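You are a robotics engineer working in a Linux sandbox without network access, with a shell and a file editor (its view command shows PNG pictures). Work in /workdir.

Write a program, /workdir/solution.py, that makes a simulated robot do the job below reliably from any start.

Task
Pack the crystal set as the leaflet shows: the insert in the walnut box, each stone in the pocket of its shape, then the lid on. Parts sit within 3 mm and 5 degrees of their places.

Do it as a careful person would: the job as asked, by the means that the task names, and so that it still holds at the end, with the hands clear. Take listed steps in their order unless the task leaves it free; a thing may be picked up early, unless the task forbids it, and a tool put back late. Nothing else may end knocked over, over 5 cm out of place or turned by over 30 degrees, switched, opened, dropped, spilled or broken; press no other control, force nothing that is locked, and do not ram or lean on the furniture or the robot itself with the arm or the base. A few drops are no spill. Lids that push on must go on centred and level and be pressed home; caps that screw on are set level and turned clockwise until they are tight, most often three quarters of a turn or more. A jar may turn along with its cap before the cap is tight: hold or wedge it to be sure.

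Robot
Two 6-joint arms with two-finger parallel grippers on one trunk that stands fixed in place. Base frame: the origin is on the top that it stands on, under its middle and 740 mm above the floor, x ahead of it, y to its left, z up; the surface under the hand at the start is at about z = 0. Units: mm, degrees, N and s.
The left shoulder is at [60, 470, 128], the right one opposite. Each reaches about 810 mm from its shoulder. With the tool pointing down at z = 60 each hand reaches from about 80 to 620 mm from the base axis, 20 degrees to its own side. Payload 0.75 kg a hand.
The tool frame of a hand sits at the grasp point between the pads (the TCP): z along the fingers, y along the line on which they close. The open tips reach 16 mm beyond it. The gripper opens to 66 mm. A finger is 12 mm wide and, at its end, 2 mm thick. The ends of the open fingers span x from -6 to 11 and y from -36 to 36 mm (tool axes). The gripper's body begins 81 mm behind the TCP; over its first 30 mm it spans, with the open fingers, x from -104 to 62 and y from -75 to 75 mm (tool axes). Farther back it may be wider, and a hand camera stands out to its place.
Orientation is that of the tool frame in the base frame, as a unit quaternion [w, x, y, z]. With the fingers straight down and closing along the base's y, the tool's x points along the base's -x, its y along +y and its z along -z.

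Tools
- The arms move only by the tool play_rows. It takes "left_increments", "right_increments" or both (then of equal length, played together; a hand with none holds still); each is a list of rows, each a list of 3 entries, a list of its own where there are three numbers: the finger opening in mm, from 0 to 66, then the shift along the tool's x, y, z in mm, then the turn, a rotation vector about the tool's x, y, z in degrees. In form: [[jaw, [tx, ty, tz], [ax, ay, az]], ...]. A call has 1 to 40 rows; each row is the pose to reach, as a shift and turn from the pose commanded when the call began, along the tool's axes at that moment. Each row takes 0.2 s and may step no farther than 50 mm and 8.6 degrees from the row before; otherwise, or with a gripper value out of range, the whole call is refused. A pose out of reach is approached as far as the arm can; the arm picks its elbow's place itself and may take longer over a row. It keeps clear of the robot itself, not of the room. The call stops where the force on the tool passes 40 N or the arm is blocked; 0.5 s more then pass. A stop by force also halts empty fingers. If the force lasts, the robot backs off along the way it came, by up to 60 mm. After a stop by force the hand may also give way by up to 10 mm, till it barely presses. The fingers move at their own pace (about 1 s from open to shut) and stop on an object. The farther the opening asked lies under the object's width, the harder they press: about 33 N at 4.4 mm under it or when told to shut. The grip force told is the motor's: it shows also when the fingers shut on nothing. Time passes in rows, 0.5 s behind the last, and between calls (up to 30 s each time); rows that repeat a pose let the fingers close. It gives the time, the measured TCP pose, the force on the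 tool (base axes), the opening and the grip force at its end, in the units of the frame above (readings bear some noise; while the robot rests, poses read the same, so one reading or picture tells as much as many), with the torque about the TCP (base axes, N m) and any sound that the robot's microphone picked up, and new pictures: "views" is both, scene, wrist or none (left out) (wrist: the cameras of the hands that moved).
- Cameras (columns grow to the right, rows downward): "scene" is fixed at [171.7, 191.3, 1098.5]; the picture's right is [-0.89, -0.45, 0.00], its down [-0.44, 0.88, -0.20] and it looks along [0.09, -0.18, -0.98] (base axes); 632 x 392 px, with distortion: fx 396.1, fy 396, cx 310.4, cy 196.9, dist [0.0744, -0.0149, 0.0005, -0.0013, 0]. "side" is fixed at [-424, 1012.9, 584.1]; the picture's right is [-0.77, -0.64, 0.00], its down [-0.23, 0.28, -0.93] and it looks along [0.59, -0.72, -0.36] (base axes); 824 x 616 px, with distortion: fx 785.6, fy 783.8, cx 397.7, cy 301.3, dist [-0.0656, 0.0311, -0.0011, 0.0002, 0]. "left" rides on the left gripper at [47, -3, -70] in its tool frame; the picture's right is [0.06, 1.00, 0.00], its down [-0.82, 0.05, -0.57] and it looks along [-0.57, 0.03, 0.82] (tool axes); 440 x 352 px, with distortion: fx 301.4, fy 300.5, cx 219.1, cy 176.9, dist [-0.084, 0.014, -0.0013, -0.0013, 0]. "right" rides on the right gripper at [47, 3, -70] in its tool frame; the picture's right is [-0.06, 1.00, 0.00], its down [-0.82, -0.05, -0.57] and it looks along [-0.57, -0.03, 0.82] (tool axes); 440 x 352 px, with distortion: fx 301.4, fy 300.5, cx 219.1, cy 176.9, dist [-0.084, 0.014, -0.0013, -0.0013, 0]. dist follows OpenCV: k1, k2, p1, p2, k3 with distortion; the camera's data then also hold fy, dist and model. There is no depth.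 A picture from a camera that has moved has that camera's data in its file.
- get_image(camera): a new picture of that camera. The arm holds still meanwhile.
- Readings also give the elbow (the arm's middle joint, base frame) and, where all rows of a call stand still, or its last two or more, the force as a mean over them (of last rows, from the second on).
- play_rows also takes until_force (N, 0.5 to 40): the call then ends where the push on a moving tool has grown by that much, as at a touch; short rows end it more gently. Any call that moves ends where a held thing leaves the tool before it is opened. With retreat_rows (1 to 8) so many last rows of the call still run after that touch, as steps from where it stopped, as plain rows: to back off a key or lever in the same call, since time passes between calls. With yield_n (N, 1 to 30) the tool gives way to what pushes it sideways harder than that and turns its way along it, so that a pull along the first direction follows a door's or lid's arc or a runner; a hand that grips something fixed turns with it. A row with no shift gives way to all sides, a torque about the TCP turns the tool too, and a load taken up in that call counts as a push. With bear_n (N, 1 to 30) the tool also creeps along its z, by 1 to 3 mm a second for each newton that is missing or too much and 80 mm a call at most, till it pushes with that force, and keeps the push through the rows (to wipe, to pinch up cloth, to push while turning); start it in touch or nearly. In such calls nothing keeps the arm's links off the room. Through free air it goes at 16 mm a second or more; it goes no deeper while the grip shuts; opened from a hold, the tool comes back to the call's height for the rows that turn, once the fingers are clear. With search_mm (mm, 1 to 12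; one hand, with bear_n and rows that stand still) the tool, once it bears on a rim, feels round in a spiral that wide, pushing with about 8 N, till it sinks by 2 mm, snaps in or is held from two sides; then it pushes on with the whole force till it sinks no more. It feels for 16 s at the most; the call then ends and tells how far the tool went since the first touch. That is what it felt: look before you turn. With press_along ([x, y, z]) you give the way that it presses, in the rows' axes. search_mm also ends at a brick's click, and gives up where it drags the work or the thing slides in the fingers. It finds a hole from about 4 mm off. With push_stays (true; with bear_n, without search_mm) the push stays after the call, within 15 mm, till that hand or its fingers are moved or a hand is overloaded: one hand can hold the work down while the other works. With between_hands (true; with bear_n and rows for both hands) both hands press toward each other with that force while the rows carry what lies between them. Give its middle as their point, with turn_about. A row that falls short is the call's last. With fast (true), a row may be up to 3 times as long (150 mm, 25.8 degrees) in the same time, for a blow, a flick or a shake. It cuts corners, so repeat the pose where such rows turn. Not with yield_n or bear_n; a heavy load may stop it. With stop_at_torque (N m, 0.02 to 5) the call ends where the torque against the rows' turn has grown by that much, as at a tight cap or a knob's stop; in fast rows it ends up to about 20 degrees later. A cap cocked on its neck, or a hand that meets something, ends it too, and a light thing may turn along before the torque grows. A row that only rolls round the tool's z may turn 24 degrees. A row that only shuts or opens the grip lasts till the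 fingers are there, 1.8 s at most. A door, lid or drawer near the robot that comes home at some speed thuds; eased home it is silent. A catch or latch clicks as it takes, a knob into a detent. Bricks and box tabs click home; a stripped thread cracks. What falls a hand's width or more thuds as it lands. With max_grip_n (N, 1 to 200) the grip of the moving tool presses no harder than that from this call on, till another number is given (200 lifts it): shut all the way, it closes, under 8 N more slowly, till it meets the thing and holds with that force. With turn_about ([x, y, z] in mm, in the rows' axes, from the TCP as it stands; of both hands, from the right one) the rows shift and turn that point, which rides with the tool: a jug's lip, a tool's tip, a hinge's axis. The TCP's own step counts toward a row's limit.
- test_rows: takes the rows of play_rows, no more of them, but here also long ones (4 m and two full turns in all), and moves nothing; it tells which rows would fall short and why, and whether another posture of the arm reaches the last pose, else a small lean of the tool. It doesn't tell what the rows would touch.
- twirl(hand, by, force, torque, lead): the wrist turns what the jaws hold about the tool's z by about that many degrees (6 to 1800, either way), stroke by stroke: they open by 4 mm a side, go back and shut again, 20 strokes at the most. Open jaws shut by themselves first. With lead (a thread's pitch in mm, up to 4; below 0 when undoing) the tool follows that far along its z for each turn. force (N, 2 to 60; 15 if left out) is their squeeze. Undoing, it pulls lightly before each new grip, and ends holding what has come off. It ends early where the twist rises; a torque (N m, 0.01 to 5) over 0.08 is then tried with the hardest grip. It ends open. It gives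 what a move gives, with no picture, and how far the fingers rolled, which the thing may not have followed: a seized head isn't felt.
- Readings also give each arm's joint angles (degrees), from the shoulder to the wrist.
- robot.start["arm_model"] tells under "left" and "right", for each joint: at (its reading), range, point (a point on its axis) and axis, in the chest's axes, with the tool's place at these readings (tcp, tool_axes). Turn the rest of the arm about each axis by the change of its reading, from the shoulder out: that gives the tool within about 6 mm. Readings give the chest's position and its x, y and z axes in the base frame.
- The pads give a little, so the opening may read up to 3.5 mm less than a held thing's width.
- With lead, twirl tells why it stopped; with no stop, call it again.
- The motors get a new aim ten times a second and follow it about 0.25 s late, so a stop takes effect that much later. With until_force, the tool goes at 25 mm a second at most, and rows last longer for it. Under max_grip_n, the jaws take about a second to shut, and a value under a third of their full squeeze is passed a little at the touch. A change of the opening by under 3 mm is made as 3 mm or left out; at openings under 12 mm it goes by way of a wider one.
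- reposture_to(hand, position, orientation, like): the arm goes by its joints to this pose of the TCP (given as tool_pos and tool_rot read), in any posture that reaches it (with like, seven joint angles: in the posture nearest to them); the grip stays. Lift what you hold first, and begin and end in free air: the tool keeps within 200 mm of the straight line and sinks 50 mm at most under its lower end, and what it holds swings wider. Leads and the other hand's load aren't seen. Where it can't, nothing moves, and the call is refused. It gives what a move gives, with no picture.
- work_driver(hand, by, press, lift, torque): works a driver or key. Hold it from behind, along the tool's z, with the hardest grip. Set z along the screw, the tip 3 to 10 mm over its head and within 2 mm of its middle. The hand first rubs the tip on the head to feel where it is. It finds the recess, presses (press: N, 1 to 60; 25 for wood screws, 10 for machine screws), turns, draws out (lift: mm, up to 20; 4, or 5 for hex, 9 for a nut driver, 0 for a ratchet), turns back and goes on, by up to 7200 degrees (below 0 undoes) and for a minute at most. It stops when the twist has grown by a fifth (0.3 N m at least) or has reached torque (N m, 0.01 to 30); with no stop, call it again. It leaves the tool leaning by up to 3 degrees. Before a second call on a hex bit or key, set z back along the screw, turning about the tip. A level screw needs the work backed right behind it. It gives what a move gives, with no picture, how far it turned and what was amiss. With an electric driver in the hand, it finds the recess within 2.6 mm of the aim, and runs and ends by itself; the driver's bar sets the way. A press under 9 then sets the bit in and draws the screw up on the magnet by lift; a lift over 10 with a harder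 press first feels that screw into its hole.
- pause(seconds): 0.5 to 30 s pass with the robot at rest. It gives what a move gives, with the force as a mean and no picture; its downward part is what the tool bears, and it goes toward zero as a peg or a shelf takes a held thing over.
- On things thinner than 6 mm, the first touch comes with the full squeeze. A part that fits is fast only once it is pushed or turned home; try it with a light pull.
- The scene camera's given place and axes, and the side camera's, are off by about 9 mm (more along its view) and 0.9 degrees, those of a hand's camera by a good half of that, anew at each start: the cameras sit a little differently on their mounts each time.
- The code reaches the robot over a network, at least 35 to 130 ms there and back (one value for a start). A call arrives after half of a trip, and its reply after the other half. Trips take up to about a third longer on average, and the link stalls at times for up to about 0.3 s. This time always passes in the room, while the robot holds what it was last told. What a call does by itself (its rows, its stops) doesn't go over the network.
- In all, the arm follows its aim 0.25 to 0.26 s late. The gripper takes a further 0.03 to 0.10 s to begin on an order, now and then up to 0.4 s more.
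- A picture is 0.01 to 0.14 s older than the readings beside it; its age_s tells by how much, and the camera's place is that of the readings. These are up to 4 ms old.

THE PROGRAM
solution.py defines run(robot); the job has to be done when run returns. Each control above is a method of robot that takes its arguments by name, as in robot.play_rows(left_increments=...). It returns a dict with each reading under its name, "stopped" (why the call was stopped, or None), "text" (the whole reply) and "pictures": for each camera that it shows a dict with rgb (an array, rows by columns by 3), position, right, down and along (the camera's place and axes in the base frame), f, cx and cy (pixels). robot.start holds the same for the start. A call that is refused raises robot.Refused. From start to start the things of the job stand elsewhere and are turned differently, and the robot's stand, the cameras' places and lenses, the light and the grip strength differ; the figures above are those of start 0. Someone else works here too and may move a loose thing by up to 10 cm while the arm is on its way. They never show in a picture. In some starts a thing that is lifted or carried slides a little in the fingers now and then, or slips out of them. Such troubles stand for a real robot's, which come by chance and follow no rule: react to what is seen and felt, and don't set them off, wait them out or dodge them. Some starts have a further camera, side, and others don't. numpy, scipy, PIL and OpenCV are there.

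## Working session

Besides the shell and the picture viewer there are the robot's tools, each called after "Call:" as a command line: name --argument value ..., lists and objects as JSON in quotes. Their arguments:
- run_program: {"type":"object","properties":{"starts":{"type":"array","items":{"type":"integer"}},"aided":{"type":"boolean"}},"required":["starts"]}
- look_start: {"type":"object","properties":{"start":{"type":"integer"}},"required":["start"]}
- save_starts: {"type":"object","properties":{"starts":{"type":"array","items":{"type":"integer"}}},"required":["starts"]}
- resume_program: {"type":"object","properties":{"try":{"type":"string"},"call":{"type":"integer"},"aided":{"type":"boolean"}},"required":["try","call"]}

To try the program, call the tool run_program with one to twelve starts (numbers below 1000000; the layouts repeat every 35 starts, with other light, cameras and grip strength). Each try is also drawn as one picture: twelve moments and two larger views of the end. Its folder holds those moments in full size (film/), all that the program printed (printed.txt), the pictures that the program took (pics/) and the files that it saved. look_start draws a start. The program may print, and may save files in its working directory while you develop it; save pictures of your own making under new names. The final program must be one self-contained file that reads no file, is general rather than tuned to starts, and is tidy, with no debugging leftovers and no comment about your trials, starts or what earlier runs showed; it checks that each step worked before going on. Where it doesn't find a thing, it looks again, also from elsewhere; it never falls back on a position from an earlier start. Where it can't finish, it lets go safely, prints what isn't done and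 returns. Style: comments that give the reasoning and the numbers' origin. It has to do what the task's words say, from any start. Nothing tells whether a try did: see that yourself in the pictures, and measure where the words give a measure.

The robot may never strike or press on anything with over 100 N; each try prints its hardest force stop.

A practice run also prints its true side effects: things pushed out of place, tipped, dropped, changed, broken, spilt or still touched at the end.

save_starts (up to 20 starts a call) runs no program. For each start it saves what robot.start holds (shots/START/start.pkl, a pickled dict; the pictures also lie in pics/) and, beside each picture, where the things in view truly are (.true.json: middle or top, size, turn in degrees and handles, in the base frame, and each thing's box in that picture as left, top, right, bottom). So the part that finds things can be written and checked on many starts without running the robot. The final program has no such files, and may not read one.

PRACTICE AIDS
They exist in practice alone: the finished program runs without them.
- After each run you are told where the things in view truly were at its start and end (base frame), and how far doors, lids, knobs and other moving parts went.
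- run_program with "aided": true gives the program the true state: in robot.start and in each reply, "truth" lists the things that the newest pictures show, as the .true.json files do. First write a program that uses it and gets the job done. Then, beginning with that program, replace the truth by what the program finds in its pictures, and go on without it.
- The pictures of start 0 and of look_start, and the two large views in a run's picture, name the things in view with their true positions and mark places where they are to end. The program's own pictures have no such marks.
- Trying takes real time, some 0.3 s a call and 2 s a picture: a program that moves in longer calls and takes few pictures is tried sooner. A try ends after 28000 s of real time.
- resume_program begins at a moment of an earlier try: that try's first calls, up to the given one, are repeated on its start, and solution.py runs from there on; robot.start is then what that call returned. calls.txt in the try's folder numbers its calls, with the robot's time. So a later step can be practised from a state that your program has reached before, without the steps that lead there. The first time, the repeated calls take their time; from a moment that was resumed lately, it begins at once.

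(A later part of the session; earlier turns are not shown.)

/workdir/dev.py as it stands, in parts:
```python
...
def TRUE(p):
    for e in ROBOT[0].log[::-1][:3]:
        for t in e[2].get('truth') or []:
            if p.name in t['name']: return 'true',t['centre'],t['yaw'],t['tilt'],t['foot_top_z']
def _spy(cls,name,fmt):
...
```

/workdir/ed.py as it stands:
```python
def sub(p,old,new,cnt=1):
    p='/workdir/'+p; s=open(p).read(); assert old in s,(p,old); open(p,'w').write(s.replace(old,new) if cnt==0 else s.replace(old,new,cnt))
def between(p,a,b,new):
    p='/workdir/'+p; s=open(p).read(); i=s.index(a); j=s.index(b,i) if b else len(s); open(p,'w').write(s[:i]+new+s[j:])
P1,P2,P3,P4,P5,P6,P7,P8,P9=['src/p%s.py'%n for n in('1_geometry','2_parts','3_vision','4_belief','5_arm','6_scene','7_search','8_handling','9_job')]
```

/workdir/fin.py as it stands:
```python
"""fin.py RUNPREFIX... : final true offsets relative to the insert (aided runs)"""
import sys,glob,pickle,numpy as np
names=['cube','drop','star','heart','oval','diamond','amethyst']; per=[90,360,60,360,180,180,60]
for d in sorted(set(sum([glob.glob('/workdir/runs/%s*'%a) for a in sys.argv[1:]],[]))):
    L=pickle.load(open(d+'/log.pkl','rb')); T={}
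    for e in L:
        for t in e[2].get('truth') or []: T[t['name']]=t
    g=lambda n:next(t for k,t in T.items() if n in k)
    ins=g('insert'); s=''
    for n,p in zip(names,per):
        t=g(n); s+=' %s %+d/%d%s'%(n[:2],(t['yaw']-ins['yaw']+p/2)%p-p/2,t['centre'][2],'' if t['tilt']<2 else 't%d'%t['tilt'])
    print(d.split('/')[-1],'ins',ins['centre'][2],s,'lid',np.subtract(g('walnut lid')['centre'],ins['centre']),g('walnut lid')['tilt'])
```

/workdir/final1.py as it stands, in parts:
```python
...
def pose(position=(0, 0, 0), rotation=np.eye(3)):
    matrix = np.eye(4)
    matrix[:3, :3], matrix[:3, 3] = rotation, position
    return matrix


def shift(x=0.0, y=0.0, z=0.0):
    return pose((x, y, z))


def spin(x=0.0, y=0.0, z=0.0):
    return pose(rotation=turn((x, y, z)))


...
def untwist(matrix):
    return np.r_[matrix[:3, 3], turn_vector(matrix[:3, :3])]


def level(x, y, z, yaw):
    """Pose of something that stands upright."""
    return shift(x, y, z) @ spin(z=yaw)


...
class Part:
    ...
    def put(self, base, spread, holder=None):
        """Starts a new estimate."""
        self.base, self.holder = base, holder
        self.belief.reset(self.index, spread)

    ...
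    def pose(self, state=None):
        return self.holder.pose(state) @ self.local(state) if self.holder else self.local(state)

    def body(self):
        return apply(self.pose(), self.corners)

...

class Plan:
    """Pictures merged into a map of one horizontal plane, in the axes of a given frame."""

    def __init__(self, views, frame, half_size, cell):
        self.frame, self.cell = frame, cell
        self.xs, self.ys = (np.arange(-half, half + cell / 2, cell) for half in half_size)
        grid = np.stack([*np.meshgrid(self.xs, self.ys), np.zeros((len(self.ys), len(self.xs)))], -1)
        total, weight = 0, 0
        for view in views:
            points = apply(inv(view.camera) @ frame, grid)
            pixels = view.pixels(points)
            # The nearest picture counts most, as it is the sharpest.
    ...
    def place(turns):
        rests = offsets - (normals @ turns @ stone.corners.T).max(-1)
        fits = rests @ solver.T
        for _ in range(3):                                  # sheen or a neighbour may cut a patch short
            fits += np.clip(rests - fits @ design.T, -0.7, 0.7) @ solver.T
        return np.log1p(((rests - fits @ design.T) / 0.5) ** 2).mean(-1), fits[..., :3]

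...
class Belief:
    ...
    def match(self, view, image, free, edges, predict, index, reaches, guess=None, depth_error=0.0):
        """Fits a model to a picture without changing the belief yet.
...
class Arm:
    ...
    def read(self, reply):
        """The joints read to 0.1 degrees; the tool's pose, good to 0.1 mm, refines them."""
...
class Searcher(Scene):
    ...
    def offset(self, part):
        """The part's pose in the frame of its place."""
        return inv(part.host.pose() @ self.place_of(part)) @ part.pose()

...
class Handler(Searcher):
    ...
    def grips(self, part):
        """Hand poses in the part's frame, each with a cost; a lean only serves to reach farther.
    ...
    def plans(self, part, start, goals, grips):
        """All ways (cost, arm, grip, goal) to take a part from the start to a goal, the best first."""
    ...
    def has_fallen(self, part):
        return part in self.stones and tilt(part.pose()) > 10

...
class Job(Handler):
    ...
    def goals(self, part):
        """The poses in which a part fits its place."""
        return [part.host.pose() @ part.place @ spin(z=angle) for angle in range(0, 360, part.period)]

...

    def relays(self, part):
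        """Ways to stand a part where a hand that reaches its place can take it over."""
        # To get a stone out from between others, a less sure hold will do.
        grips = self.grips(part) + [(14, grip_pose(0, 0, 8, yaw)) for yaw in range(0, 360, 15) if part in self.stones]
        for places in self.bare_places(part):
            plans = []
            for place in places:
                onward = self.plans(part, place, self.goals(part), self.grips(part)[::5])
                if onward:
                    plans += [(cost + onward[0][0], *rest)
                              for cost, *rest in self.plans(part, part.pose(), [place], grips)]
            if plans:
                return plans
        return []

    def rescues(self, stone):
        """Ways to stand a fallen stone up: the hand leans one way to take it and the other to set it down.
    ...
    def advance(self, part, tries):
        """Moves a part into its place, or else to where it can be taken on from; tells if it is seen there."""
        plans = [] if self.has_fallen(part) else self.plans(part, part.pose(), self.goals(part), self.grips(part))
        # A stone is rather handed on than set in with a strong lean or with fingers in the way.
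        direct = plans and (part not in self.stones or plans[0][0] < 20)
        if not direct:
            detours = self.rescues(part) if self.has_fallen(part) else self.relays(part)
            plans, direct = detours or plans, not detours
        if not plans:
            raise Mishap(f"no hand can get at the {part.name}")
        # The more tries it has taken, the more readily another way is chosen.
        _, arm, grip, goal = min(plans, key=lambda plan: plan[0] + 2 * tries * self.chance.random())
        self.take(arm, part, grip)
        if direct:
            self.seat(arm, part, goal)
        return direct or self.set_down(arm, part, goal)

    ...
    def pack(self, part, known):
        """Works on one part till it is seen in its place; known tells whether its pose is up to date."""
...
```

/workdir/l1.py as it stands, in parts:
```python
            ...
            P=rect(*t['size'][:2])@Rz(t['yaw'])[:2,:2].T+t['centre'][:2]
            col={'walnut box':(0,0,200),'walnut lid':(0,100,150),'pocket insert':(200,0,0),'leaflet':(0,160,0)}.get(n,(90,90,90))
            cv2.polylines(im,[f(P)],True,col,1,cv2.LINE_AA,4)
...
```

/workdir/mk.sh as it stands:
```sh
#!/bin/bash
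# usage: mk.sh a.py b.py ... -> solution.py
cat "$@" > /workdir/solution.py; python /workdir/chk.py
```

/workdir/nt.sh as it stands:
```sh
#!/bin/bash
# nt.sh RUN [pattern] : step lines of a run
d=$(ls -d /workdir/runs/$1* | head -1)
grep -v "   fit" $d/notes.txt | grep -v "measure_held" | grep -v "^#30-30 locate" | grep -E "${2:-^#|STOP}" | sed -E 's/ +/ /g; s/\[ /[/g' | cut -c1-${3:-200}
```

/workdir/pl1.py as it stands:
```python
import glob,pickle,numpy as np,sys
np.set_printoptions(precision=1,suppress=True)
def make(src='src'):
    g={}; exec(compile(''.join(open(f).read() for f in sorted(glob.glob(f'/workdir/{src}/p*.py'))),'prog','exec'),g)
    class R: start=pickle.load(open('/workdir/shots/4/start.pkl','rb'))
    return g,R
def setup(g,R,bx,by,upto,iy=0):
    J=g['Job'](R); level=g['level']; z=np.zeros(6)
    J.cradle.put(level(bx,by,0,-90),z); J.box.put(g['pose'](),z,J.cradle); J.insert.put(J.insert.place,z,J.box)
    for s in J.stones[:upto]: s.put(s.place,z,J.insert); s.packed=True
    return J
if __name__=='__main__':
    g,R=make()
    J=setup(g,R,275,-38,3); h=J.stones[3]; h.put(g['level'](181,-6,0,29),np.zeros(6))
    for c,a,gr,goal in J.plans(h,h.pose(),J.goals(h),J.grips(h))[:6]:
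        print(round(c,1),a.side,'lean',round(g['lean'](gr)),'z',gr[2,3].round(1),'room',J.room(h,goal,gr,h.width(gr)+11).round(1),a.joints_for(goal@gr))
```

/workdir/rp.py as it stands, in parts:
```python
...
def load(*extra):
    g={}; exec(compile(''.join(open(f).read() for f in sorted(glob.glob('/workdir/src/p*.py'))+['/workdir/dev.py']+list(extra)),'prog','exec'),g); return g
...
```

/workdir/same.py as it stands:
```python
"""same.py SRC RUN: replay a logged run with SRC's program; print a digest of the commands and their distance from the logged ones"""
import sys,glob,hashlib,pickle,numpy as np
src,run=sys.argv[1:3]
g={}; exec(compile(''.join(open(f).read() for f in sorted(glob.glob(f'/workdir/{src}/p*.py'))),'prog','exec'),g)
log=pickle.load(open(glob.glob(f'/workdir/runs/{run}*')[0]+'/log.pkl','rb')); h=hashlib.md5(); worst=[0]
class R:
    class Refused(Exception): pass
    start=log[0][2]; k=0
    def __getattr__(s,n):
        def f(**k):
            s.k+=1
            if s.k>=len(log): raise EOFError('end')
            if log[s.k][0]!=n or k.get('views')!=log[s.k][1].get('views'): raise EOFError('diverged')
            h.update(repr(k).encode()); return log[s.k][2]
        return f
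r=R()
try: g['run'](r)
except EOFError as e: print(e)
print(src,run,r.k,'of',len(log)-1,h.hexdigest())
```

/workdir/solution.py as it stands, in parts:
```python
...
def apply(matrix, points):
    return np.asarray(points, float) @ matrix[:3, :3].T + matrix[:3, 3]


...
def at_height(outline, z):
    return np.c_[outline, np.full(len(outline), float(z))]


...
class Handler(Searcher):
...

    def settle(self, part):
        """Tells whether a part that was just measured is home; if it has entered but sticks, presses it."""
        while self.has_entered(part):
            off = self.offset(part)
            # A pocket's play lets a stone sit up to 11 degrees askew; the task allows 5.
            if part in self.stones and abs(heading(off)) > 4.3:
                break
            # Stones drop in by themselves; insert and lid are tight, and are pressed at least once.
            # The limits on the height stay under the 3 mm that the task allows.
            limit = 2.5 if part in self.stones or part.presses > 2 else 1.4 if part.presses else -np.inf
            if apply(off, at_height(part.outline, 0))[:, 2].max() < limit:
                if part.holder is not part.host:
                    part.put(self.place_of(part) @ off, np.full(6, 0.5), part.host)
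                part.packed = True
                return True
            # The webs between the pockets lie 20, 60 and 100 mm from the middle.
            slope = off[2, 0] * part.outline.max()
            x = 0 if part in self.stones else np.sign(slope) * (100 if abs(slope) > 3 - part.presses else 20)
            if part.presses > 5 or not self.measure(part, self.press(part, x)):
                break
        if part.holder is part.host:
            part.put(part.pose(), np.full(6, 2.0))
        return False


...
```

View /workdir/tmp/m.png

```text
The path /workdir/tmp/m.png does not exist. Please provide a valid path.
```

```bash
cd /workdir && python - <<'EOF'
from ed import *
sub('pl1.py',"    class R: start","""    class Plan:
        def __init__(s,*a): s.seen=np.zeros((3,3),bool); s.rgb=np.zeros((3,3,3))
    g['Plan']=Plan
    class R: start""")
EOF
python - <<'EOF'
import sys; sys.path.insert(0,'/workdir')
from pl1 import *
g,R=make()
for d in (0,.5,1,1.5,2):
    J=setup(g,R,275,-38,3); h=J.stones[3]; h.put(g['level'](181,-6,0,29),np.zeros(6)); s=J.stones[2]; s.put(s.place@g['shift'](x=d),np.zeros(6),J.insert)
    print(d,round(J.plans(h,h.pose(),J.goals(h),J.grips(h))[0][0],1),'relays',len(J.relays(h)))
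import cv2
ims=[cv2.imread('/workdir/runs/029_start254/pics/%s.png'%n) for n in ('302_right','304_right','305_right','309_left','310_left','319_left')]
cv2.imwrite('/workdir/tmp/m.png',np.vstack([np.hstack(ims[:3]),np.hstack(ims[3:])]))
EOF
```

```text
0 13.8 relays 926
0.5 15.7 relays 926
1 17.7 relays 926
1.5 19.6 relays 926
2 21.5 relays 926
```

View /workdir/tmp/m.png

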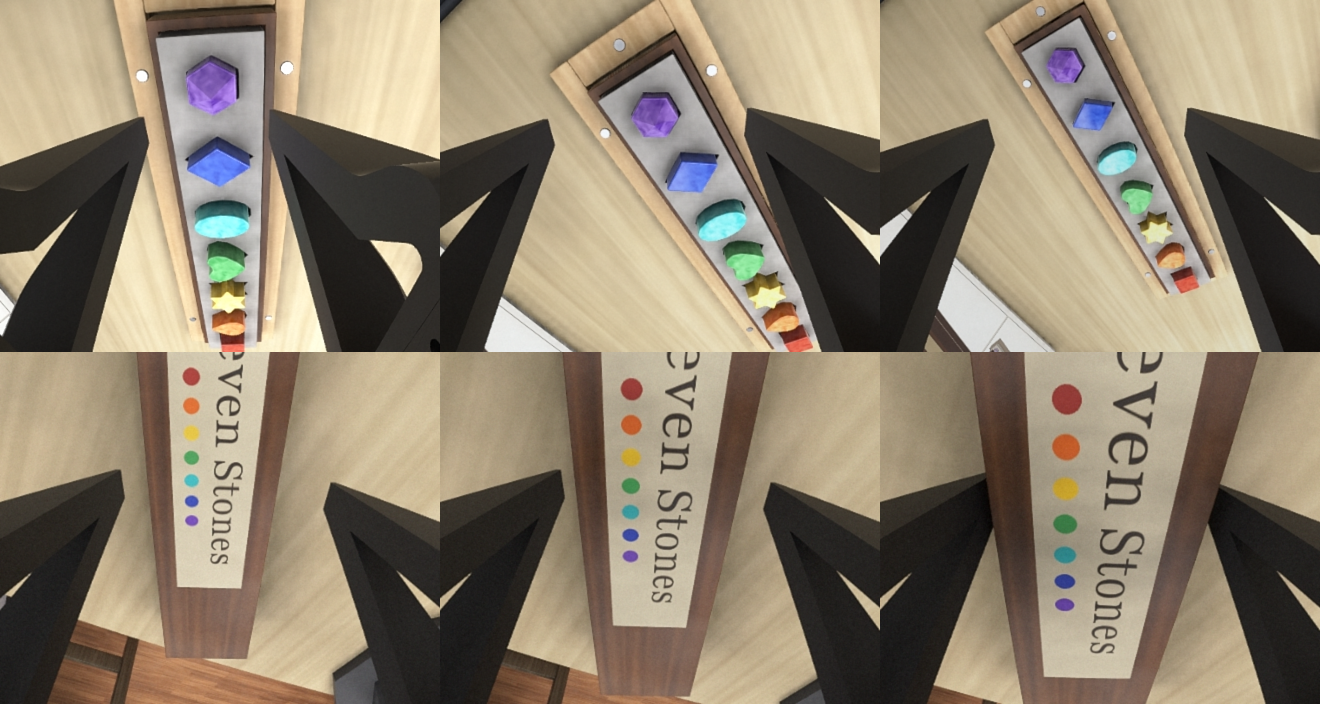

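```bash
cd /workdir && python - <<'EOF'
from ed import *
sub(P9,'''    def relays(self, part):
        """Ways to stand a part where a hand that reaches its place can take it over."""''','''    def relays(self, part, limit):
        """Ways to stand a part where a hand can take it on to its place, at a cost under the limit."""''')
sub(P9,'''                if onward:
''','''                if onward and onward[0][0] < limit:
''')
sub(P9,'''        plans = [] if self.has_fallen(part) else self.plans(part, part.pose(), self.goals(part), self.grips(part))
        # A stone is rather handed on than set in with a strong lean or with fingers in the way.
        direct = plans and (part not in self.stones or plans[0][0] < 20)
        if not direct:
            detours = self.rescues(part) if self.has_fallen(part) else self.relays(part)
''','''        plans = [] if self.has_fallen(part) else self.plans(part, part.pose(), self.goals(part), self.grips(part))
        cost = plans[0][0] if plans else np.inf
        # A stone is rather handed on than set in with a strong lean or with fingers in the way.
        direct = cost < (20 if part in self.stones else np.inf)
        if not direct:
            # No detour makes more room at the pocket itself, so it has to gain something, and more each time.
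            detours = self.rescues(part) if self.has_fallen(part) else self.relays(part, cost - 6 - 3 * tries)
''')
EOF
cat > pl2.py <<'EOF'
"""planner sweep: perfect execution with noise; counts moves per part"""
from pl1 import *
import json,time
src=sys.argv[1]; seeds=range(int(sys.argv[2]),int(sys.argv[3]))
g,R=make(src); level,shift,spin=g['level'],g['shift'],g['spin']; Z=np.zeros(6)
for seed in seeds:
    rng=np.random.default_rng(seed); n=seed%35; T={}
    for f in glob.glob(f'/workdir/shots/{n}/pics/*.true.json'):
        for t in json.load(open(f))['things']: T[t['name']]=t
    get=lambda k:next((t for m,t in T.items() if k in m),None)
    J=g['Job'](R); b=get('walnut box')
    if any(get(p.name) is None for p in J.parts) or b is None: print(n,'not all in view'); continue
    for a in J.arms: J.belief.mean[a.offsets]=rng.normal(size=6)*[.7,.7,.8,2,2,2.5]
    J.cradle.put(level(*b['centre'][:2],0,-90),Z); J.box.put(shift(*rng.uniform(-1.8,1.8,2)),Z,J.cradle)
    for p in J.parts:
        t=get(p.name if p is not J.lid else 'walnut lid'); p.put(level(*t['centre'][:2],t['foot_top_z'][0],t['yaw']),Z)
    out=[]; t0=time.time(); rec=[]
    def take(arm,part,grip): rec.append((arm,grip,J.cost(arm,part,grip,part.pose())))
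    def seat(arm,part,goal):
        rec.append(rec.pop()[2]+J.cost(arm,part,rec_grip[0],goal))
        part.put(np.linalg.inv(part.host.pose())@goal@level(*rng.uniform(-2,2,2)*(part in J.stones),0,rng.normal()*(part in J.stones)),Z,part.host); part.packed=True
    def set_down(arm,part,goal): part.put(goal@level(*rng.normal(size=2)*3,0,rng.normal()*3),Z); return True
    rec_grip=[None]
    def take2(arm,part,grip): rec_grip[0]=grip; take(arm,part,grip)
    J.take,J.seat,J.set_down,J.let_go,J.find_again=take2,seat,set_down,lambda p:None,lambda p:None
    for p in J.parts:
        rec.clear()
        if seed>=35 and rng.random()<.5:          # moved by someone
            for _ in range(50):
                a=rng.uniform(0,7); q=shift(*np.array([np.cos(a),np.sin(a)])*rng.uniform(30,100))@p.pose()@spin(z=rng.uniform(-25,25))
                if all(g['gap'](g['apply'](q,p.corners),o.body())>3 for o in J.parts+[J.cradle] if o is not p) and 110<q[0,3]<520: p.put(q,Z); break
        at=p.pose()[:2,3].round()
        try: J.pack(p,True); out.append(f'{p.name[:2]}{len(rec)}/{rec[-1]:.0f}')
        except g['Trouble']: out.append(f'{p.name} FAIL {len(rec)} at {at}'); break
    print(seed,*out,f'{time.time()-t0:.0f}s',flush=True)
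EOF
./mk.sh src/p*.py; (timeout 560 python pl2.py src_old5 0 35 > tmp/pl_old.txt 2>&1 &) ; timeout 560 python pl2.py src 0 35 > tmp/pl_new.txt 2>&1; sleep 5; paste tmp/pl_old.txt tmp/pl_new.txt | cut -c1-220
```

```text
check ok 1841 lines
0 in1/2 cu2/2 dr2/4 st1/1 he1/17 ov1/3 di1/1 am1/2 li1/5 7s	0 in1/2 cu2/2 dr2/4 st1/1 he1/17 ov1/3 di1/1 am1/2 li1/5 7s
1 in1/2 cu2/2 dr2/5 st1/1 heart FAIL 12 at [ 369. -245.] 47s	1 in1/2 cu2/2 dr2/5 st1/1 he1/25 ov1/2 di1/2 am1/1 li1/1 10s
2 in1/10 cu2/1 dr2/4 st1/1 he1/9 ov1/3 di1/3 am1/1 li1/2 6s	2 in1/10 cu2/1 dr2/4 st1/1 he1/9 ov1/3 di1/3 am1/1 li1/2 6s
3 in1/2 cu2/1 dr2/4 st1/12 he1/19 ov1/3 di1/2 am1/1 li1/2 6s	3 in1/2 cu2/1 dr2/4 st1/12 he1/19 ov1/3 di1/2 am1/1 li1/2 6s
4 in1/2 cu1/11 dr1/4 st1/0 he1/13 ov1/3 di1/1 am1/1 li1/5 2s	4 in1/2 cu1/11 dr1/4 st1/0 he1/13 ov1/3 di1/1 am1/1 li1/5 2s
5 in1/2 cu2/1 dr2/4 st1/11 he1/10 ov1/3 di1/3 am1/1 li1/1 6s	5 in1/2 cu2/1 dr2/4 st1/11 he1/10 ov1/3 di1/3 am1/1 li1/1 6s
6 in1/2 cu2/1 dr2/5 st2/0 he2/13 ov1/3 di1/3 am1/1 li1/3 13s	6 in1/2 cu2/1 dr2/5 st2/0 he2/13 ov1/3 di1/3 am1/1 li1/3 13s
7 in1/2 cu2/2 dr2/5 st2/1 he2/10 ov1/14 di1/2 am1/1 li1/6 13s	7 in1/2 cu2/2 dr2/5 st2/1 he2/10 ov1/14 di1/2 am1/1 li1/6 13s
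8 in1/1 cu2/1 dr2/4 st1/1 he1/15 ov1/3 di1/3 am1/1 li1/2 6s	8 in1/1 cu2/1 dr2/4 st1/1 he1/15 ov1/3 di1/3 am1/1 li1/2 6s
9 in1/6 cu1/11 dr1/4 st1/1 he1/19 ov1/3 di1/1 am1/2 li1/5 2s	9 in1/6 cu1/11 dr1/4 st1/1 he1/19 ov1/3 di1/1 am1/2 li1/5 2s
10 in1/2 cu2/2 dr2/5 st2/1 he2/9 ov1/2 di1/2 am1/1 li1/6 14s	10 in1/2 cu2/2 dr2/5 st2/1 he2/9 ov1/2 di1/2 am1/1 li1/6 13s
11 in1/2 cu2/2 dr2/5 st2/1 he2/5 ov1/14 di1/1 am1/2 li1/2 13s	11 in1/2 cu2/2 dr2/5 st2/1 he2/5 ov1/14 di1/1 am1/2 li1/2 13s
12 not all in view	12 not all in view
13 in1/6 cu2/1 dr2/4 st1/11 he1/15 ov1/3 di1/1 am1/2 li1/6 6s	13 in1/6 cu2/1 dr2/4 st1/11 he1/15 ov1/3 di1/1 am1/2 li1/6 6s
14 in1/1 cu1/11 dr1/3 st1/1 he1/15 ov1/3 di1/1 am1/2 li1/3 2s	14 in1/1 cu1/11 dr1/3 st1/1 he1/15 ov1/3 di1/1 am1/2 li1/3 2s
15 in1/2 cu2/1 dr2/4 st2/1 he2/16 ov1/3 di1/3 am1/1 li1/5 13s	15 in1/2 cu2/1 dr2/4 st2/1 he2/16 ov1/3 di1/3 am1/1 li1/5 13s
16 in1/6 cu2/2 dr2/5 st1/1 he2/18 ov1/2 di1/2 am1/1 li1/2 9s	16 in1/6 cu2/2 dr2/5 st1/1 he1/21 ov1/2 di1/2 am1/1 li1/2 10s
17 in1/3 cu1/12 dr1/3 st1/1 heart FAIL 12 at [ 398. -377.] 38s	17 in1/3 cu1/12 dr1/3 st1/1 he1/25 ov1/2 di1/2 am1/1 li1/1 4s
18 in1/3 cu1/11 dr1/3 st1/1 he1/8 ov1/3 di1/1 am1/2 li1/1 2s	18 in1/3 cu1/11 dr1/3 st1/1 he1/8 ov1/3 di1/1 am1/2 li1/1 2s
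19 in1/2 cu2/2 dr2/5 st1/1 he1/19 ov1/2 di1/2 am1/1 li1/6 6s	19 in1/2 cu2/2 dr2/5 st1/1 he1/19 ov1/2 di1/2 am1/1 li1/6 7s
20 in1/2 cu2/2 dr2/5 st2/1 he2/11 ov1/14 di1/2 am1/1 li1/6 14s	20 in1/2 cu2/2 dr2/5 st2/1 he2/11 ov1/14 di1/2 am1/1 li1/6 14s
21 in1/36 cu2/2 dr2/4 st1/1 he1/13 ov1/2 di1/2 am1/1 li1/6 6s	21 in1/36 cu2/2 dr2/4 st1/1 he1/13 ov1/2 di1/2 am1/1 li1/6 7s
22 in1/2 cu2/2 dr2/4 st1/1 he1/18 ov1/2 di1/2 am1/1 li1/5 6s	22 in1/2 cu2/2 dr2/4 st1/1 he1/18 ov1/2 di1/2 am1/1 li1/5 6s
23 in1/1 cu2/2 dr2/5 st2/2 he2/17 ov2/3 di1/3 am1/1 li1/1 16s	23 in1/1 cu2/2 dr2/5 st2/2 he2/17 ov2/3 di1/3 am1/1 li1/1 16s
	24 in1/6 cu2/2 dr2/4 st1/1 he1/24 ov1/2 di1/2 am1/1 li1/6 10s
	25 in1/2 cu2/1 dr2/4 st1/1 he1/15 ov1/2 di1/2 am1/1 li1/6 6s
	26 in1/27 cu2/2 dr2/5 st2/2 he2/7 ov1/13 di1/2 am1/1 li1/1 13s
	27 in1/2 cu2/2 dr2/4 st1/0 he1/9 ov1/3 di1/2 am1/1 li1/1 6s
	28 in1/5 cu2/1 dr2/4 st1/12 he1/26 ov1/2 di1/2 am1/1 li1/1 9s
	29 in1/2 cu2/2 dr2/5 st1/1 he1/16 ov1/3 di1/1 am1/2 li1/2 6s
	30 in1/5 cu2/1 dr2/4 st1/12 he1/19 ov1/3 di1/2 am1/1 li1/6 6s
	31 in1/2 cu2/2 dr2/5 st1/1 he1/16 ov1/3 di1/1 am1/2 li1/6 6s
	32 in1/3 cu2/2 dr2/5 st1/0 he1/18 ov1/3 di1/1 am1/2 li1/5 7s
	33 in1/2 cu2/1 dr2/4 st1/1 he1/23 ov1/2 di1/2 am1/1 li1/5 10s
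	34 in1/3 cu2/2 dr2/4 st1/1 he1/10 ov1/2 di1/2 am1/1 li1/6 7s
```

```bash
cd /workdir && pkill -f pl2.py; (OMP_NUM_THREADS=1 timeout 560 python pl2.py src 35 105 > tmp/pl_a.txt 2>&1 &) ; OMP_NUM_THREADS=1 timeout 560 python pl2.py src 105 175 > tmp/pl_b.txt 2>&1; sleep 3; cat tmp/pl_a.txt tmp/pl_b.txt | grep -c "li[0-9]"; cat tmp/pl_a.txt tmp/pl_b.txt | grep -E "FAIL|[a-z][3-9]/|/[3-9][0-9]|/[0-9]{3}|Error" | cut -c1-200; cat tmp/pl_a.txt tmp/pl_b.txt | grep "looking" | sort | uniq -c
```

```text
136
56 in1/36 cu2/2 dr2/4 st1/1 he1/20 ov1/2 di1/2 am1/1 li1/6 8s
91 in1/36 cu2/2 dr2/4 st1/1 he1/20 ov1/2 di1/1 am1/1 li1/6 9s
```

```bash
cd /workdir && cat >> dev.py <<'EOF'
_spy('Job','relays',lambda s,r,p,limit:(p.name,'limit',float(limit),'plans',len(r),'neighbours',[(q.name,untwist(s.offset(q))) for q in s.stones if q.packed][-1:]))
EOF
./mk.sh src/p*.py dev.py
```

```text
check ok 1922 lines
```

Call:
run_program --starts '[179,254]' --aided true

```text
start 179: the program ran to its end; ended at 540 s after 363 calls; force stops 0; side effects: none; picture: runs/030_start179/film.png
truly, at the start (base frame, mm): pocket insert middle [270.0, 193.0, 11.0], turned -12.0 degrees; jasper cube middle [394.0, -341.0, 15.0], turned -61.0 degrees; carnelian drop middle [319.0, -287.0, 15.0], turned -6.0 degrees; calcite star middle [273.0, -371.0, 15.0], turned -66.0 degrees; aventurine heart middle [439.0, -257.0, 15.0], turned -111.0 degrees; amazonite oval middle [256.0, -303.0, 15.0], turned -16.0 degrees; lapis diamond middle [333.0, -356.0, 15.0], turned -101.0 degrees; amethyst point middle [379.0, -273.0, 18.0], turned -56.0 degrees; walnut lid middle [438.0, 331.0, 17.0], turned 167.0 degrees; walnut box middle [274.0, -40.0, 10.0], turned -90.0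 degrees; sorting tray middle [356.0, -314.0, 5.0], turned -76.0 degrees; leaflet middle [628.0, -40.0, 133.0], turned -90.0 degrees; barrel bead middle [258.0, -559.0, 22.0], turned -90.0 degrees; wheel bead middle [314.0, -615.0, 15.0], turned -90.0 degrees; faceted bead middle [370.0, -615.0, 18.0], turned -90.0 degrees; round bead middle [258.0, -615.0, 19.0], turned -90.0 degrees
truly, at the end (base frame, mm): pocket insert middle [276.0, -40.0, 17.0], turned -90.0 degrees; jasper cube middle [276.0, 81.0, 29.0], turned 0.0 degrees; carnelian drop middle [277.0, 41.0, 29.0], turned -90.0 degrees; calcite star middle [277.0, 1.0, 29.0], turned -30.0 degrees; aventurine heart middle [276.0, -40.0, 30.0], turned -91.0 degrees; amazonite oval middle [276.0, -79.0, 30.0], turned -89.0 degrees; lapis diamond middle [276.0, -120.0, 30.0], turned -89.0 degrees; amethyst point middle [276.0, -161.0, 33.0], turned -31.0 degrees; walnut lid middle [276.0, -41.0, 37.0], turned -90.0 degrees; barrel bead middle [258.0, -559.0, 22.0], turned -90.0 degrees; sorting tray middle [356.0, -314.0, 5.0], turned -76.0 degrees; round bead middle [258.0, -615.0, 19.0], turned -90.0 degrees; wheel bead middle [314.0, -615.0, 15.0], turned -90.0 degrees; bead board middle [314.0, -615.0, 7.0], turned -90.0 degrees; faceted bead middle [370.0, -615.0, 18.0], turned -90.0 degrees; wheel bead middle [258.0, -671.0, 15.0], turned -90.0 degrees
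The set is packed.
calls 364 pics 115 real 404 sim 539.5

start 254: the program ran to its end; ended at 606 s after 370 calls; force stops 0; side effects: none; picture: runs/030_start254/film.png
truly, at the start (base frame, mm): pocket insert middle [345.0, 40.0, 11.0], turned 111.0 degrees; jasper cube middle [341.0, -378.0, 15.0], turned -73.0 degrees; carnelian drop middle [279.0, -310.0, 15.0], turned -18.0 degrees; calcite star middle [216.0, -383.0, 15.0], turned -78.0 degrees; aventurine heart middle [402.0, -305.0, 15.0], turned -123.0 degrees; amazonite oval middle [213.0, -313.0, 15.0], turned -28.0 degrees; lapis diamond middle [278.0, -381.0, 15.0], turned -113.0 degrees; amethyst point middle [340.0, -308.0, 18.0], turned -68.0 degrees; walnut lid middle [376.0, 366.0, 17.0], turned 117.0 degrees; walnut box middle [224.0, -40.0, 10.0], turned -90.0 degrees; leaflet middle [543.0, -33.0, 133.0], turned -90.0 degrees; sorting tray middle [310.0, -344.0, 5.0], turned -88.0 degrees; barrel bead middle [208.0, -559.0, 22.0], turned -90.0 degrees; faceted bead middle [320.0, -615.0, 18.0], turned -90.0 degrees; wheel bead middle [264.0, -615.0, 15.0], turned -90.0 degrees; bead board middle [264.0, -615.0, 7.0], turned -90.0 degrees
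truly, at the end (base frame, mm): pocket insert middle [225.0, -38.0, 17.0], turned -90.0 degrees; jasper cube middle [226.0, 82.0, 29.0], turned 1.0 degrees; carnelian drop middle [226.0, 42.0, 29.0], turned -90.0 degrees; calcite star middle [226.0, 3.0, 29.0], turned -30.0 degrees; amazonite oval middle [225.0, -77.0, 29.0], turned -90.0 degrees; lapis diamond middle [224.0, -118.0, 29.0], turned -90.0 degrees; amethyst point middle [225.0, -157.0, 33.0], turned -31.0 degrees; walnut lid middle [225.0, -37.0, 37.0], turned -90.0 degrees; sorting tray middle [310.0, -344.0, 5.0], turned -88.0 degrees; barrel bead middle [208.0, -559.0, 22.0], turned -90.0 degrees; round bead middle [208.0, -615.0, 19.0], turned -90.0 degrees; wheel bead middle [264.0, -615.0, 15.0], turned -90.0 degrees; bead board middle [264.0, -615.0, 7.0], turned -90.0 degrees; faceted bead middle [320.0, -615.0, 18.0], turned -90.0 degrees; wheel bead middle [264.0, -671.0, 15.0], turned -90.0 degrees; wheel bead middle [208.0, -671.0, 15.0], turned -90.0 degrees
the lid is not where it was; looking again
The set is packed.
calls 371 pics 123 real 464 sim 606.4
```

```bash
cd /workdir && ./nt.sh 030_start179 "relays|measure |take" 220; python fin.py 030_start179; python - <<'EOF'
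import pickle
L=pickle.load(open('/workdir/runs/030_start254/log.pkl','rb'))
for i,e in enumerate(L):
    for t in e[2].get('truth') or []:
        if 'heart' in t['name']: last=(i,t['centre'],t['yaw'],t['tilt'])
print(last,len(L))
EOF
./nt.sh 030_start254 "heart|review|lid" 220
```

```text
#30-39 take left insert w 46.4 lean 0 off [-1.17 -0.16 1.37 -0.29 -0.08 0.65] at [264.75 195.59 0.03]
#57-60 measure insert [1.33 0.62 5.02 0.1 -0.83 -0.14] ('true', [275.0, -41.0, 22.0], -90.0, 1, [8.0, 35.0])
#79-81 measure insert [-1.82 1.38 0.64 1.05 0.05 -0.07] ('true', [275.0, -38.0, 17.0], -90.0, 1, [6.0, 29.0])
#81-90 take right cube w 19.9 lean 10 off [-0.22 0.08 1.26 0.11 -0.02 -0.41] at [388.09 -338.32 4.02]
#108-112 measure cube [0.48 -0.73 0.09 0.11 0.51 -0.32] ('true', [276.0, 83.0, 30.0], 0.0, 1, [19.0, 40.0])
#112-123 take right drop w 19.9 lean 0 off [-0.18 -0.12 0.36 -0.26 -0.08 -0.96] at [313.07 -284.43 4.27]
#144-147 measure drop [-1.03 0.22 0.01 -0.14 0.86 0.04] ('true', [276.0, 43.0, 30.0], -90.0, 1, [19.0, 40.0])
#147-159 take right star w 29.6 lean 1 off [0.6 0.34 1.86 0.69 0.58 -1.01] at [267.12 -367.62 4. ]
#174-176 measure star [-0.79 -0.26 2.32 -0.28 1.11 -0.11] ('true', [276.0, 2.0, 30.0], -30.0, 1, [19.0, 41.0])
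#184-185 measure star [-0.59 -0.57 1.98 -0.1 0.77 -0.04] ('true', [276.0, 3.0, 30.0], -30.0, 0, [19.0, 40.0])
#185-185 relays heart limit 14.98 plans 0 neighbours [('star', array([-0.59, -0.57, 1.98, -0.1 , 0.77, -0.04]))]
#185-200 take right heart w 26.6 lean 1 off [-0.93 0.09 0.66 0.27 1.18 -1. ] at [434.37 -254.86 3.83]
#214-217 measure heart [0.17 1.15 -0.18 1.35 -0.21 0.63] ('true', [275.0, -38.0, 30.0], -90.0, 0, [19.0, 40.0])
#217-226 take right oval w 17.6 lean 0 off [0.18 -0.02 0.25 -0.12 0.4 -0.79] at [250.29 -299.56 4.04]
#240-242 measure oval [0.85 0.68 -0.1 0.49 -0.18 0.38] ('true', [275.0, -77.0, 30.0], -90.0, 0, [19.0, 40.0])
#242-255 take right diamond w 18.6 lean 1 off [-0.88 0.36 -3.33 0.74 -0.08 -0.91] at [327.27 -351.76 4.07]
#267-269 measure diamond [-0.63 0.57 0.39 0.47 1.93 0.43] ('true', [276.0, -121.0, 30.0], -89.0, 0, [19.0, 40.0])
#269-283 take right amethyst w 20.6 lean 0 off [0.53 0.17 0.61 0.35 -0.32 -0.71] at [374.29 -269.3 4.11]
#297-299 measure amethyst [-0.63 -0.76 0.53 -1.7 2.42 -1.07] ('true', [276.0, -161.0, 33.0], -31.0, 0, [19.0, 47.0])
#300-316 take left lid w 57.6 lean 1 off [0.76 -0.76 0.72 -1.41 -0.21 -0.24] at [430.6 336.25 -0.14]
#345-348 measure lid [0.46 -0.3 -0.08 -0.57 -0.27 -0.03] ('true', [276.0, -41.0, 37.0], -90.0, 0, [20.0, 54.0])
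#361-362 measure lid [-0.45 -0.41 0.09 -0.55 -0.23 -0.01] ('true', [276.0, -41.0, 37.0], -90.0, 0, [20.0, 54.0])
030_start179 ins 17.0  cu +0/29 dr +0/29 st +0/29 he -1/30 ov +1/30 di +1/30 am -1/33 lid [ 0. -1. 20.] 0
(370, [224.0, -37.0, 29.0], -90.0, 0) 371
#184-184 relays heart limit 16.87 plans 0 neighbours [('star', array([-1.37, -0.41, 1.16, -0.2 , 0.82, -0.09]))]
#184-193 take right heart w 26.5 lean 1 off [0.69 -0.24 0.7 -0.51 0.22 -0.54] at [403.14 -300.91 4.09]
#198-203 lower heart [-0.2 1.12 1.62 -0.12 0.09 -0.07] [-0.3 -0.4 2. ] ('true', [224.0, -37.0, 31.0], -90.0, 1, [20.0, 42.0])
#206-209 measure heart [-1.24 0.74 -0.01 1.59 1.26 0.92] ('true', [224.0, -37.0, 30.0], -90.0, 0, [19.0, 40.0])
#293-294 review
#294-298 take !! Mishap('the lid is not where it was')
#301-303 examine lid True [299.78 314.07 34. ] [275.69 365.53 16.88] 0 116 ('true', [284.0, 365.0, 17.0], 116.0, 0, [0.0, 34.0])
#303-318 take left lid w 57.5 lean 1 off [0.63 0.38 1.31 0.68 -0.51 -0.26] at [276.09 367.6 -0. ]
#325-350 lower lid [2.59 -2.41 0.32 -0.99 -0.21 0.12] [-0.4 -0.6 15.7] ('true', [225.0, -37.0, 37.0], -90.0, 0, [20.0, 54.0])
#353-356 measure lid [0.46 -0.49 0.96 -0.45 -0.41 0.05] ('true', [225.0, -38.0, 37.0], -90.0, 0, [20.0, 54.0])
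#356-368 press lid 20.0 ('true', [225.0, -37.0, 37.0], -90.0, 0, [20.0, 54.0])
#368-369 measure lid [-0.64 -0.08 -0.32 -0.14 -0.28 0.14] ('true', [225.0, -37.0, 37.0], -90.0, 0, [20.0, 54.0])
```

```bash
cd /workdir && cat > ms.py <<'EOF'
import glob,re,sys,numpy as np,collections
D=collections.defaultdict(list)
for d in sorted(glob.glob('runs/0[1-9]*')):
    if int(d[5:8])<int(sys.argv[1]): continue
    try: L=open(d+'/notes.txt').read().splitlines()
    except: continue
    for l in L:
        m=re.match(r"#(\d+)-(\d+) measure (\w+) \[(.*?)\] \('true', (\[.*?\]), ([-\d.]+), (\d+), (\[.*?\])",l)
        if m:
            o=np.array(m[4].split(),float); n=m[3]; foot=eval(m[8]); z=eval(m[5])[2]
            home={'insert':17,'lid':37,'amethyst':33}.get(n,30)
            if z<=home and int(m[7])<=1 and z>home-2:
                r=(142,24) if n in('insert','lid') else (15,15)
                D[n].append((o[2]+np.hypot(*o[3:5])*.0175*15 if r[0]==15 else o[2]+abs(o[4])*.0175*142+abs(o[3])*.0175*24,o[2],d[5:],m[1],o[5]))
for n,v in D.items():
    a=np.array([x[:2]+x[4:] for x in v]); print(n,len(v),'z mean %.2f sd %.2f | top corner mean %.2f p90 %.2f | yaw sd %.2f max %.1f'%(a[:,1].mean(),a[:,1].std(),a[:,0].mean(),np.percentile(a[:,0],90),a[:,2].std(),abs(a[:,2]).max()),[(round(float(x[0]),1),x[2],x[3]) for x in sorted(v)[::-1][:4]])
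EOF
python ms.py 16; grep -h " press " runs/02[1456]*/notes.txt runs/03*/notes.txt | awk '{print $3}' | sort | uniq -c
```

```text
insert 49 z mean 0.61 sd 0.19 | top corner mean 1.07 p90 1.61 | yaw sd 0.08 max 0.2 [(1.9, '016_start7', '79'), (1.8, '017_start8', '87'), (1.7, '026_start69', '81'), (1.7, '023_start20', '78')]
cube 36 z mean 0.26 sd 0.21 | top corner mean 0.66 p90 1.09 | yaw sd 0.58 max 1.6 [(1.2, '016_start7', '149'), (1.2, '025_start65', '140'), (1.1, '024_start28', '126'), (1.1, '016_start1', '133')]
drop 37 z mean 0.07 sd 0.22 | top corner mean 0.38 p90 0.70 | yaw sd 0.55 max 1.3 [(1.1, '016_start1', '179'), (0.9, '027_start35', '177'), (0.8, '020_start10', '232'), (0.8, '021_start18', '128')]
star 39 z mean 0.70 sd 0.90 | top corner mean 0.84 p90 2.19 | yaw sd 0.44 max 1.4 [(2.8, '024_start26', '231'), (2.7, '016_start7', '244'), (2.6, '030_start179', '174'), (2.2, '020_start12', '326')]
heart 38 z mean -0.07 sd 0.18 | top corner mean 0.17 p90 0.48 | yaw sd 0.67 max 1.5 [(0.7, '020_start12', '402'), (0.7, '020_start10', '353'), (0.6, '027_start39', '228'), (0.5, '030_start254', '206')]
oval 38 z mean -0.09 sd 0.14 | top corner mean 0.13 p90 0.38 | yaw sd 0.83 max 3.0 [(0.7, '020_start10', '459'), (0.5, '025_start67', '260'), (0.5, '027_start35', '269'), (0.4, '027_start44', '244')]
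diamond 36 z mean 0.36 sd 0.28 | top corner mean 1.02 p90 1.54 | yaw sd 0.39 max 0.8 [(2.2, '021_start18', '257'), (1.7, '025_start66', '374'), (1.6, '022_start20', '352'), (1.6, '023_start20', '352')]
amethyst 61 z mean 0.83 sd 0.27 | top corner mean 1.42 p90 1.73 | yaw sd 4.00 max 8.7 [(2.5, '020_start10', '629'), (2.4, '021_start14', '311'), (2.2, '016_start7', '400'), (2.0, '025_start27', '346')]
lid 72 z mean -0.11 sd 0.36 | top corner mean 0.49 p90 1.36 | yaw sd 0.09 max 0.2 [(2.2, '030_start254', '353'), (1.5, '016_start1', '390'), (1.5, '016_start1', '407'), (1.4, '016_start1', '375')]
     33 insert
     28 lid
      2 star
```

```bash
cd /workdir && python - <<'EOF'
from ed import *
sub(P8,'''            # Stones drop in by themselves; insert and lid are tight, and are pressed at least once.
            # The limits on the height stay under the 3 mm that the task allows.
            limit = 2.5 if part in self.stones or part.presses > 2 else 1.4 if part.presses else -np.inf
            if apply(off, at_height(part.outline, 0))[:, 2].max() < limit:
''','''            if apply(off, at_height(part.outline, 0))[:, 2].max() < self.height_limit(part):
''')
sub(P8,'''    def settle(self, part):
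''','''    def height_limit(self, part):
        """How high a part may seem to sit and still count as home; the task allows 3 mm."""
        if part in self.stones:
            # A stone drops in by itself. Its height is judged by its apparent size, where 2 % make
            # 3 mm, so each press that it has stood counts in its favour.
            return 2.5 + 0.5 * part.presses
        # Insert and lid are tight, and are pressed at least once.
        return 2.5 if part.presses > 2 else 1.4 if part.presses else -np.inf

    def settle(self, part):
''')
EOF
./mk.sh src/p*.py && python chk.py u && awk 'length>120' solution.py; (python same.py src 030_start179 | tail -2) & (python same.py src 030_start254 | tail -2); wait; rm -rf src_old6; cp -r src src_old6; cp solution.py final2.py; md5sum solution.py; grep -c "_spy\|pickle" solution.py
```

```text
check ok 1847 lines
unused run
check ok 1847 lines
The set is packed.
src 030_start179 363 of 363 98bea196f479bfbfd2ee96340aaf1573
The set is packed.
src 030_start254 370 of 370 b641c0c1d64931e36110000f35955f4e
c5e23e4ff1bcb3b0decc3af77215b0b8  solution.py
0
```

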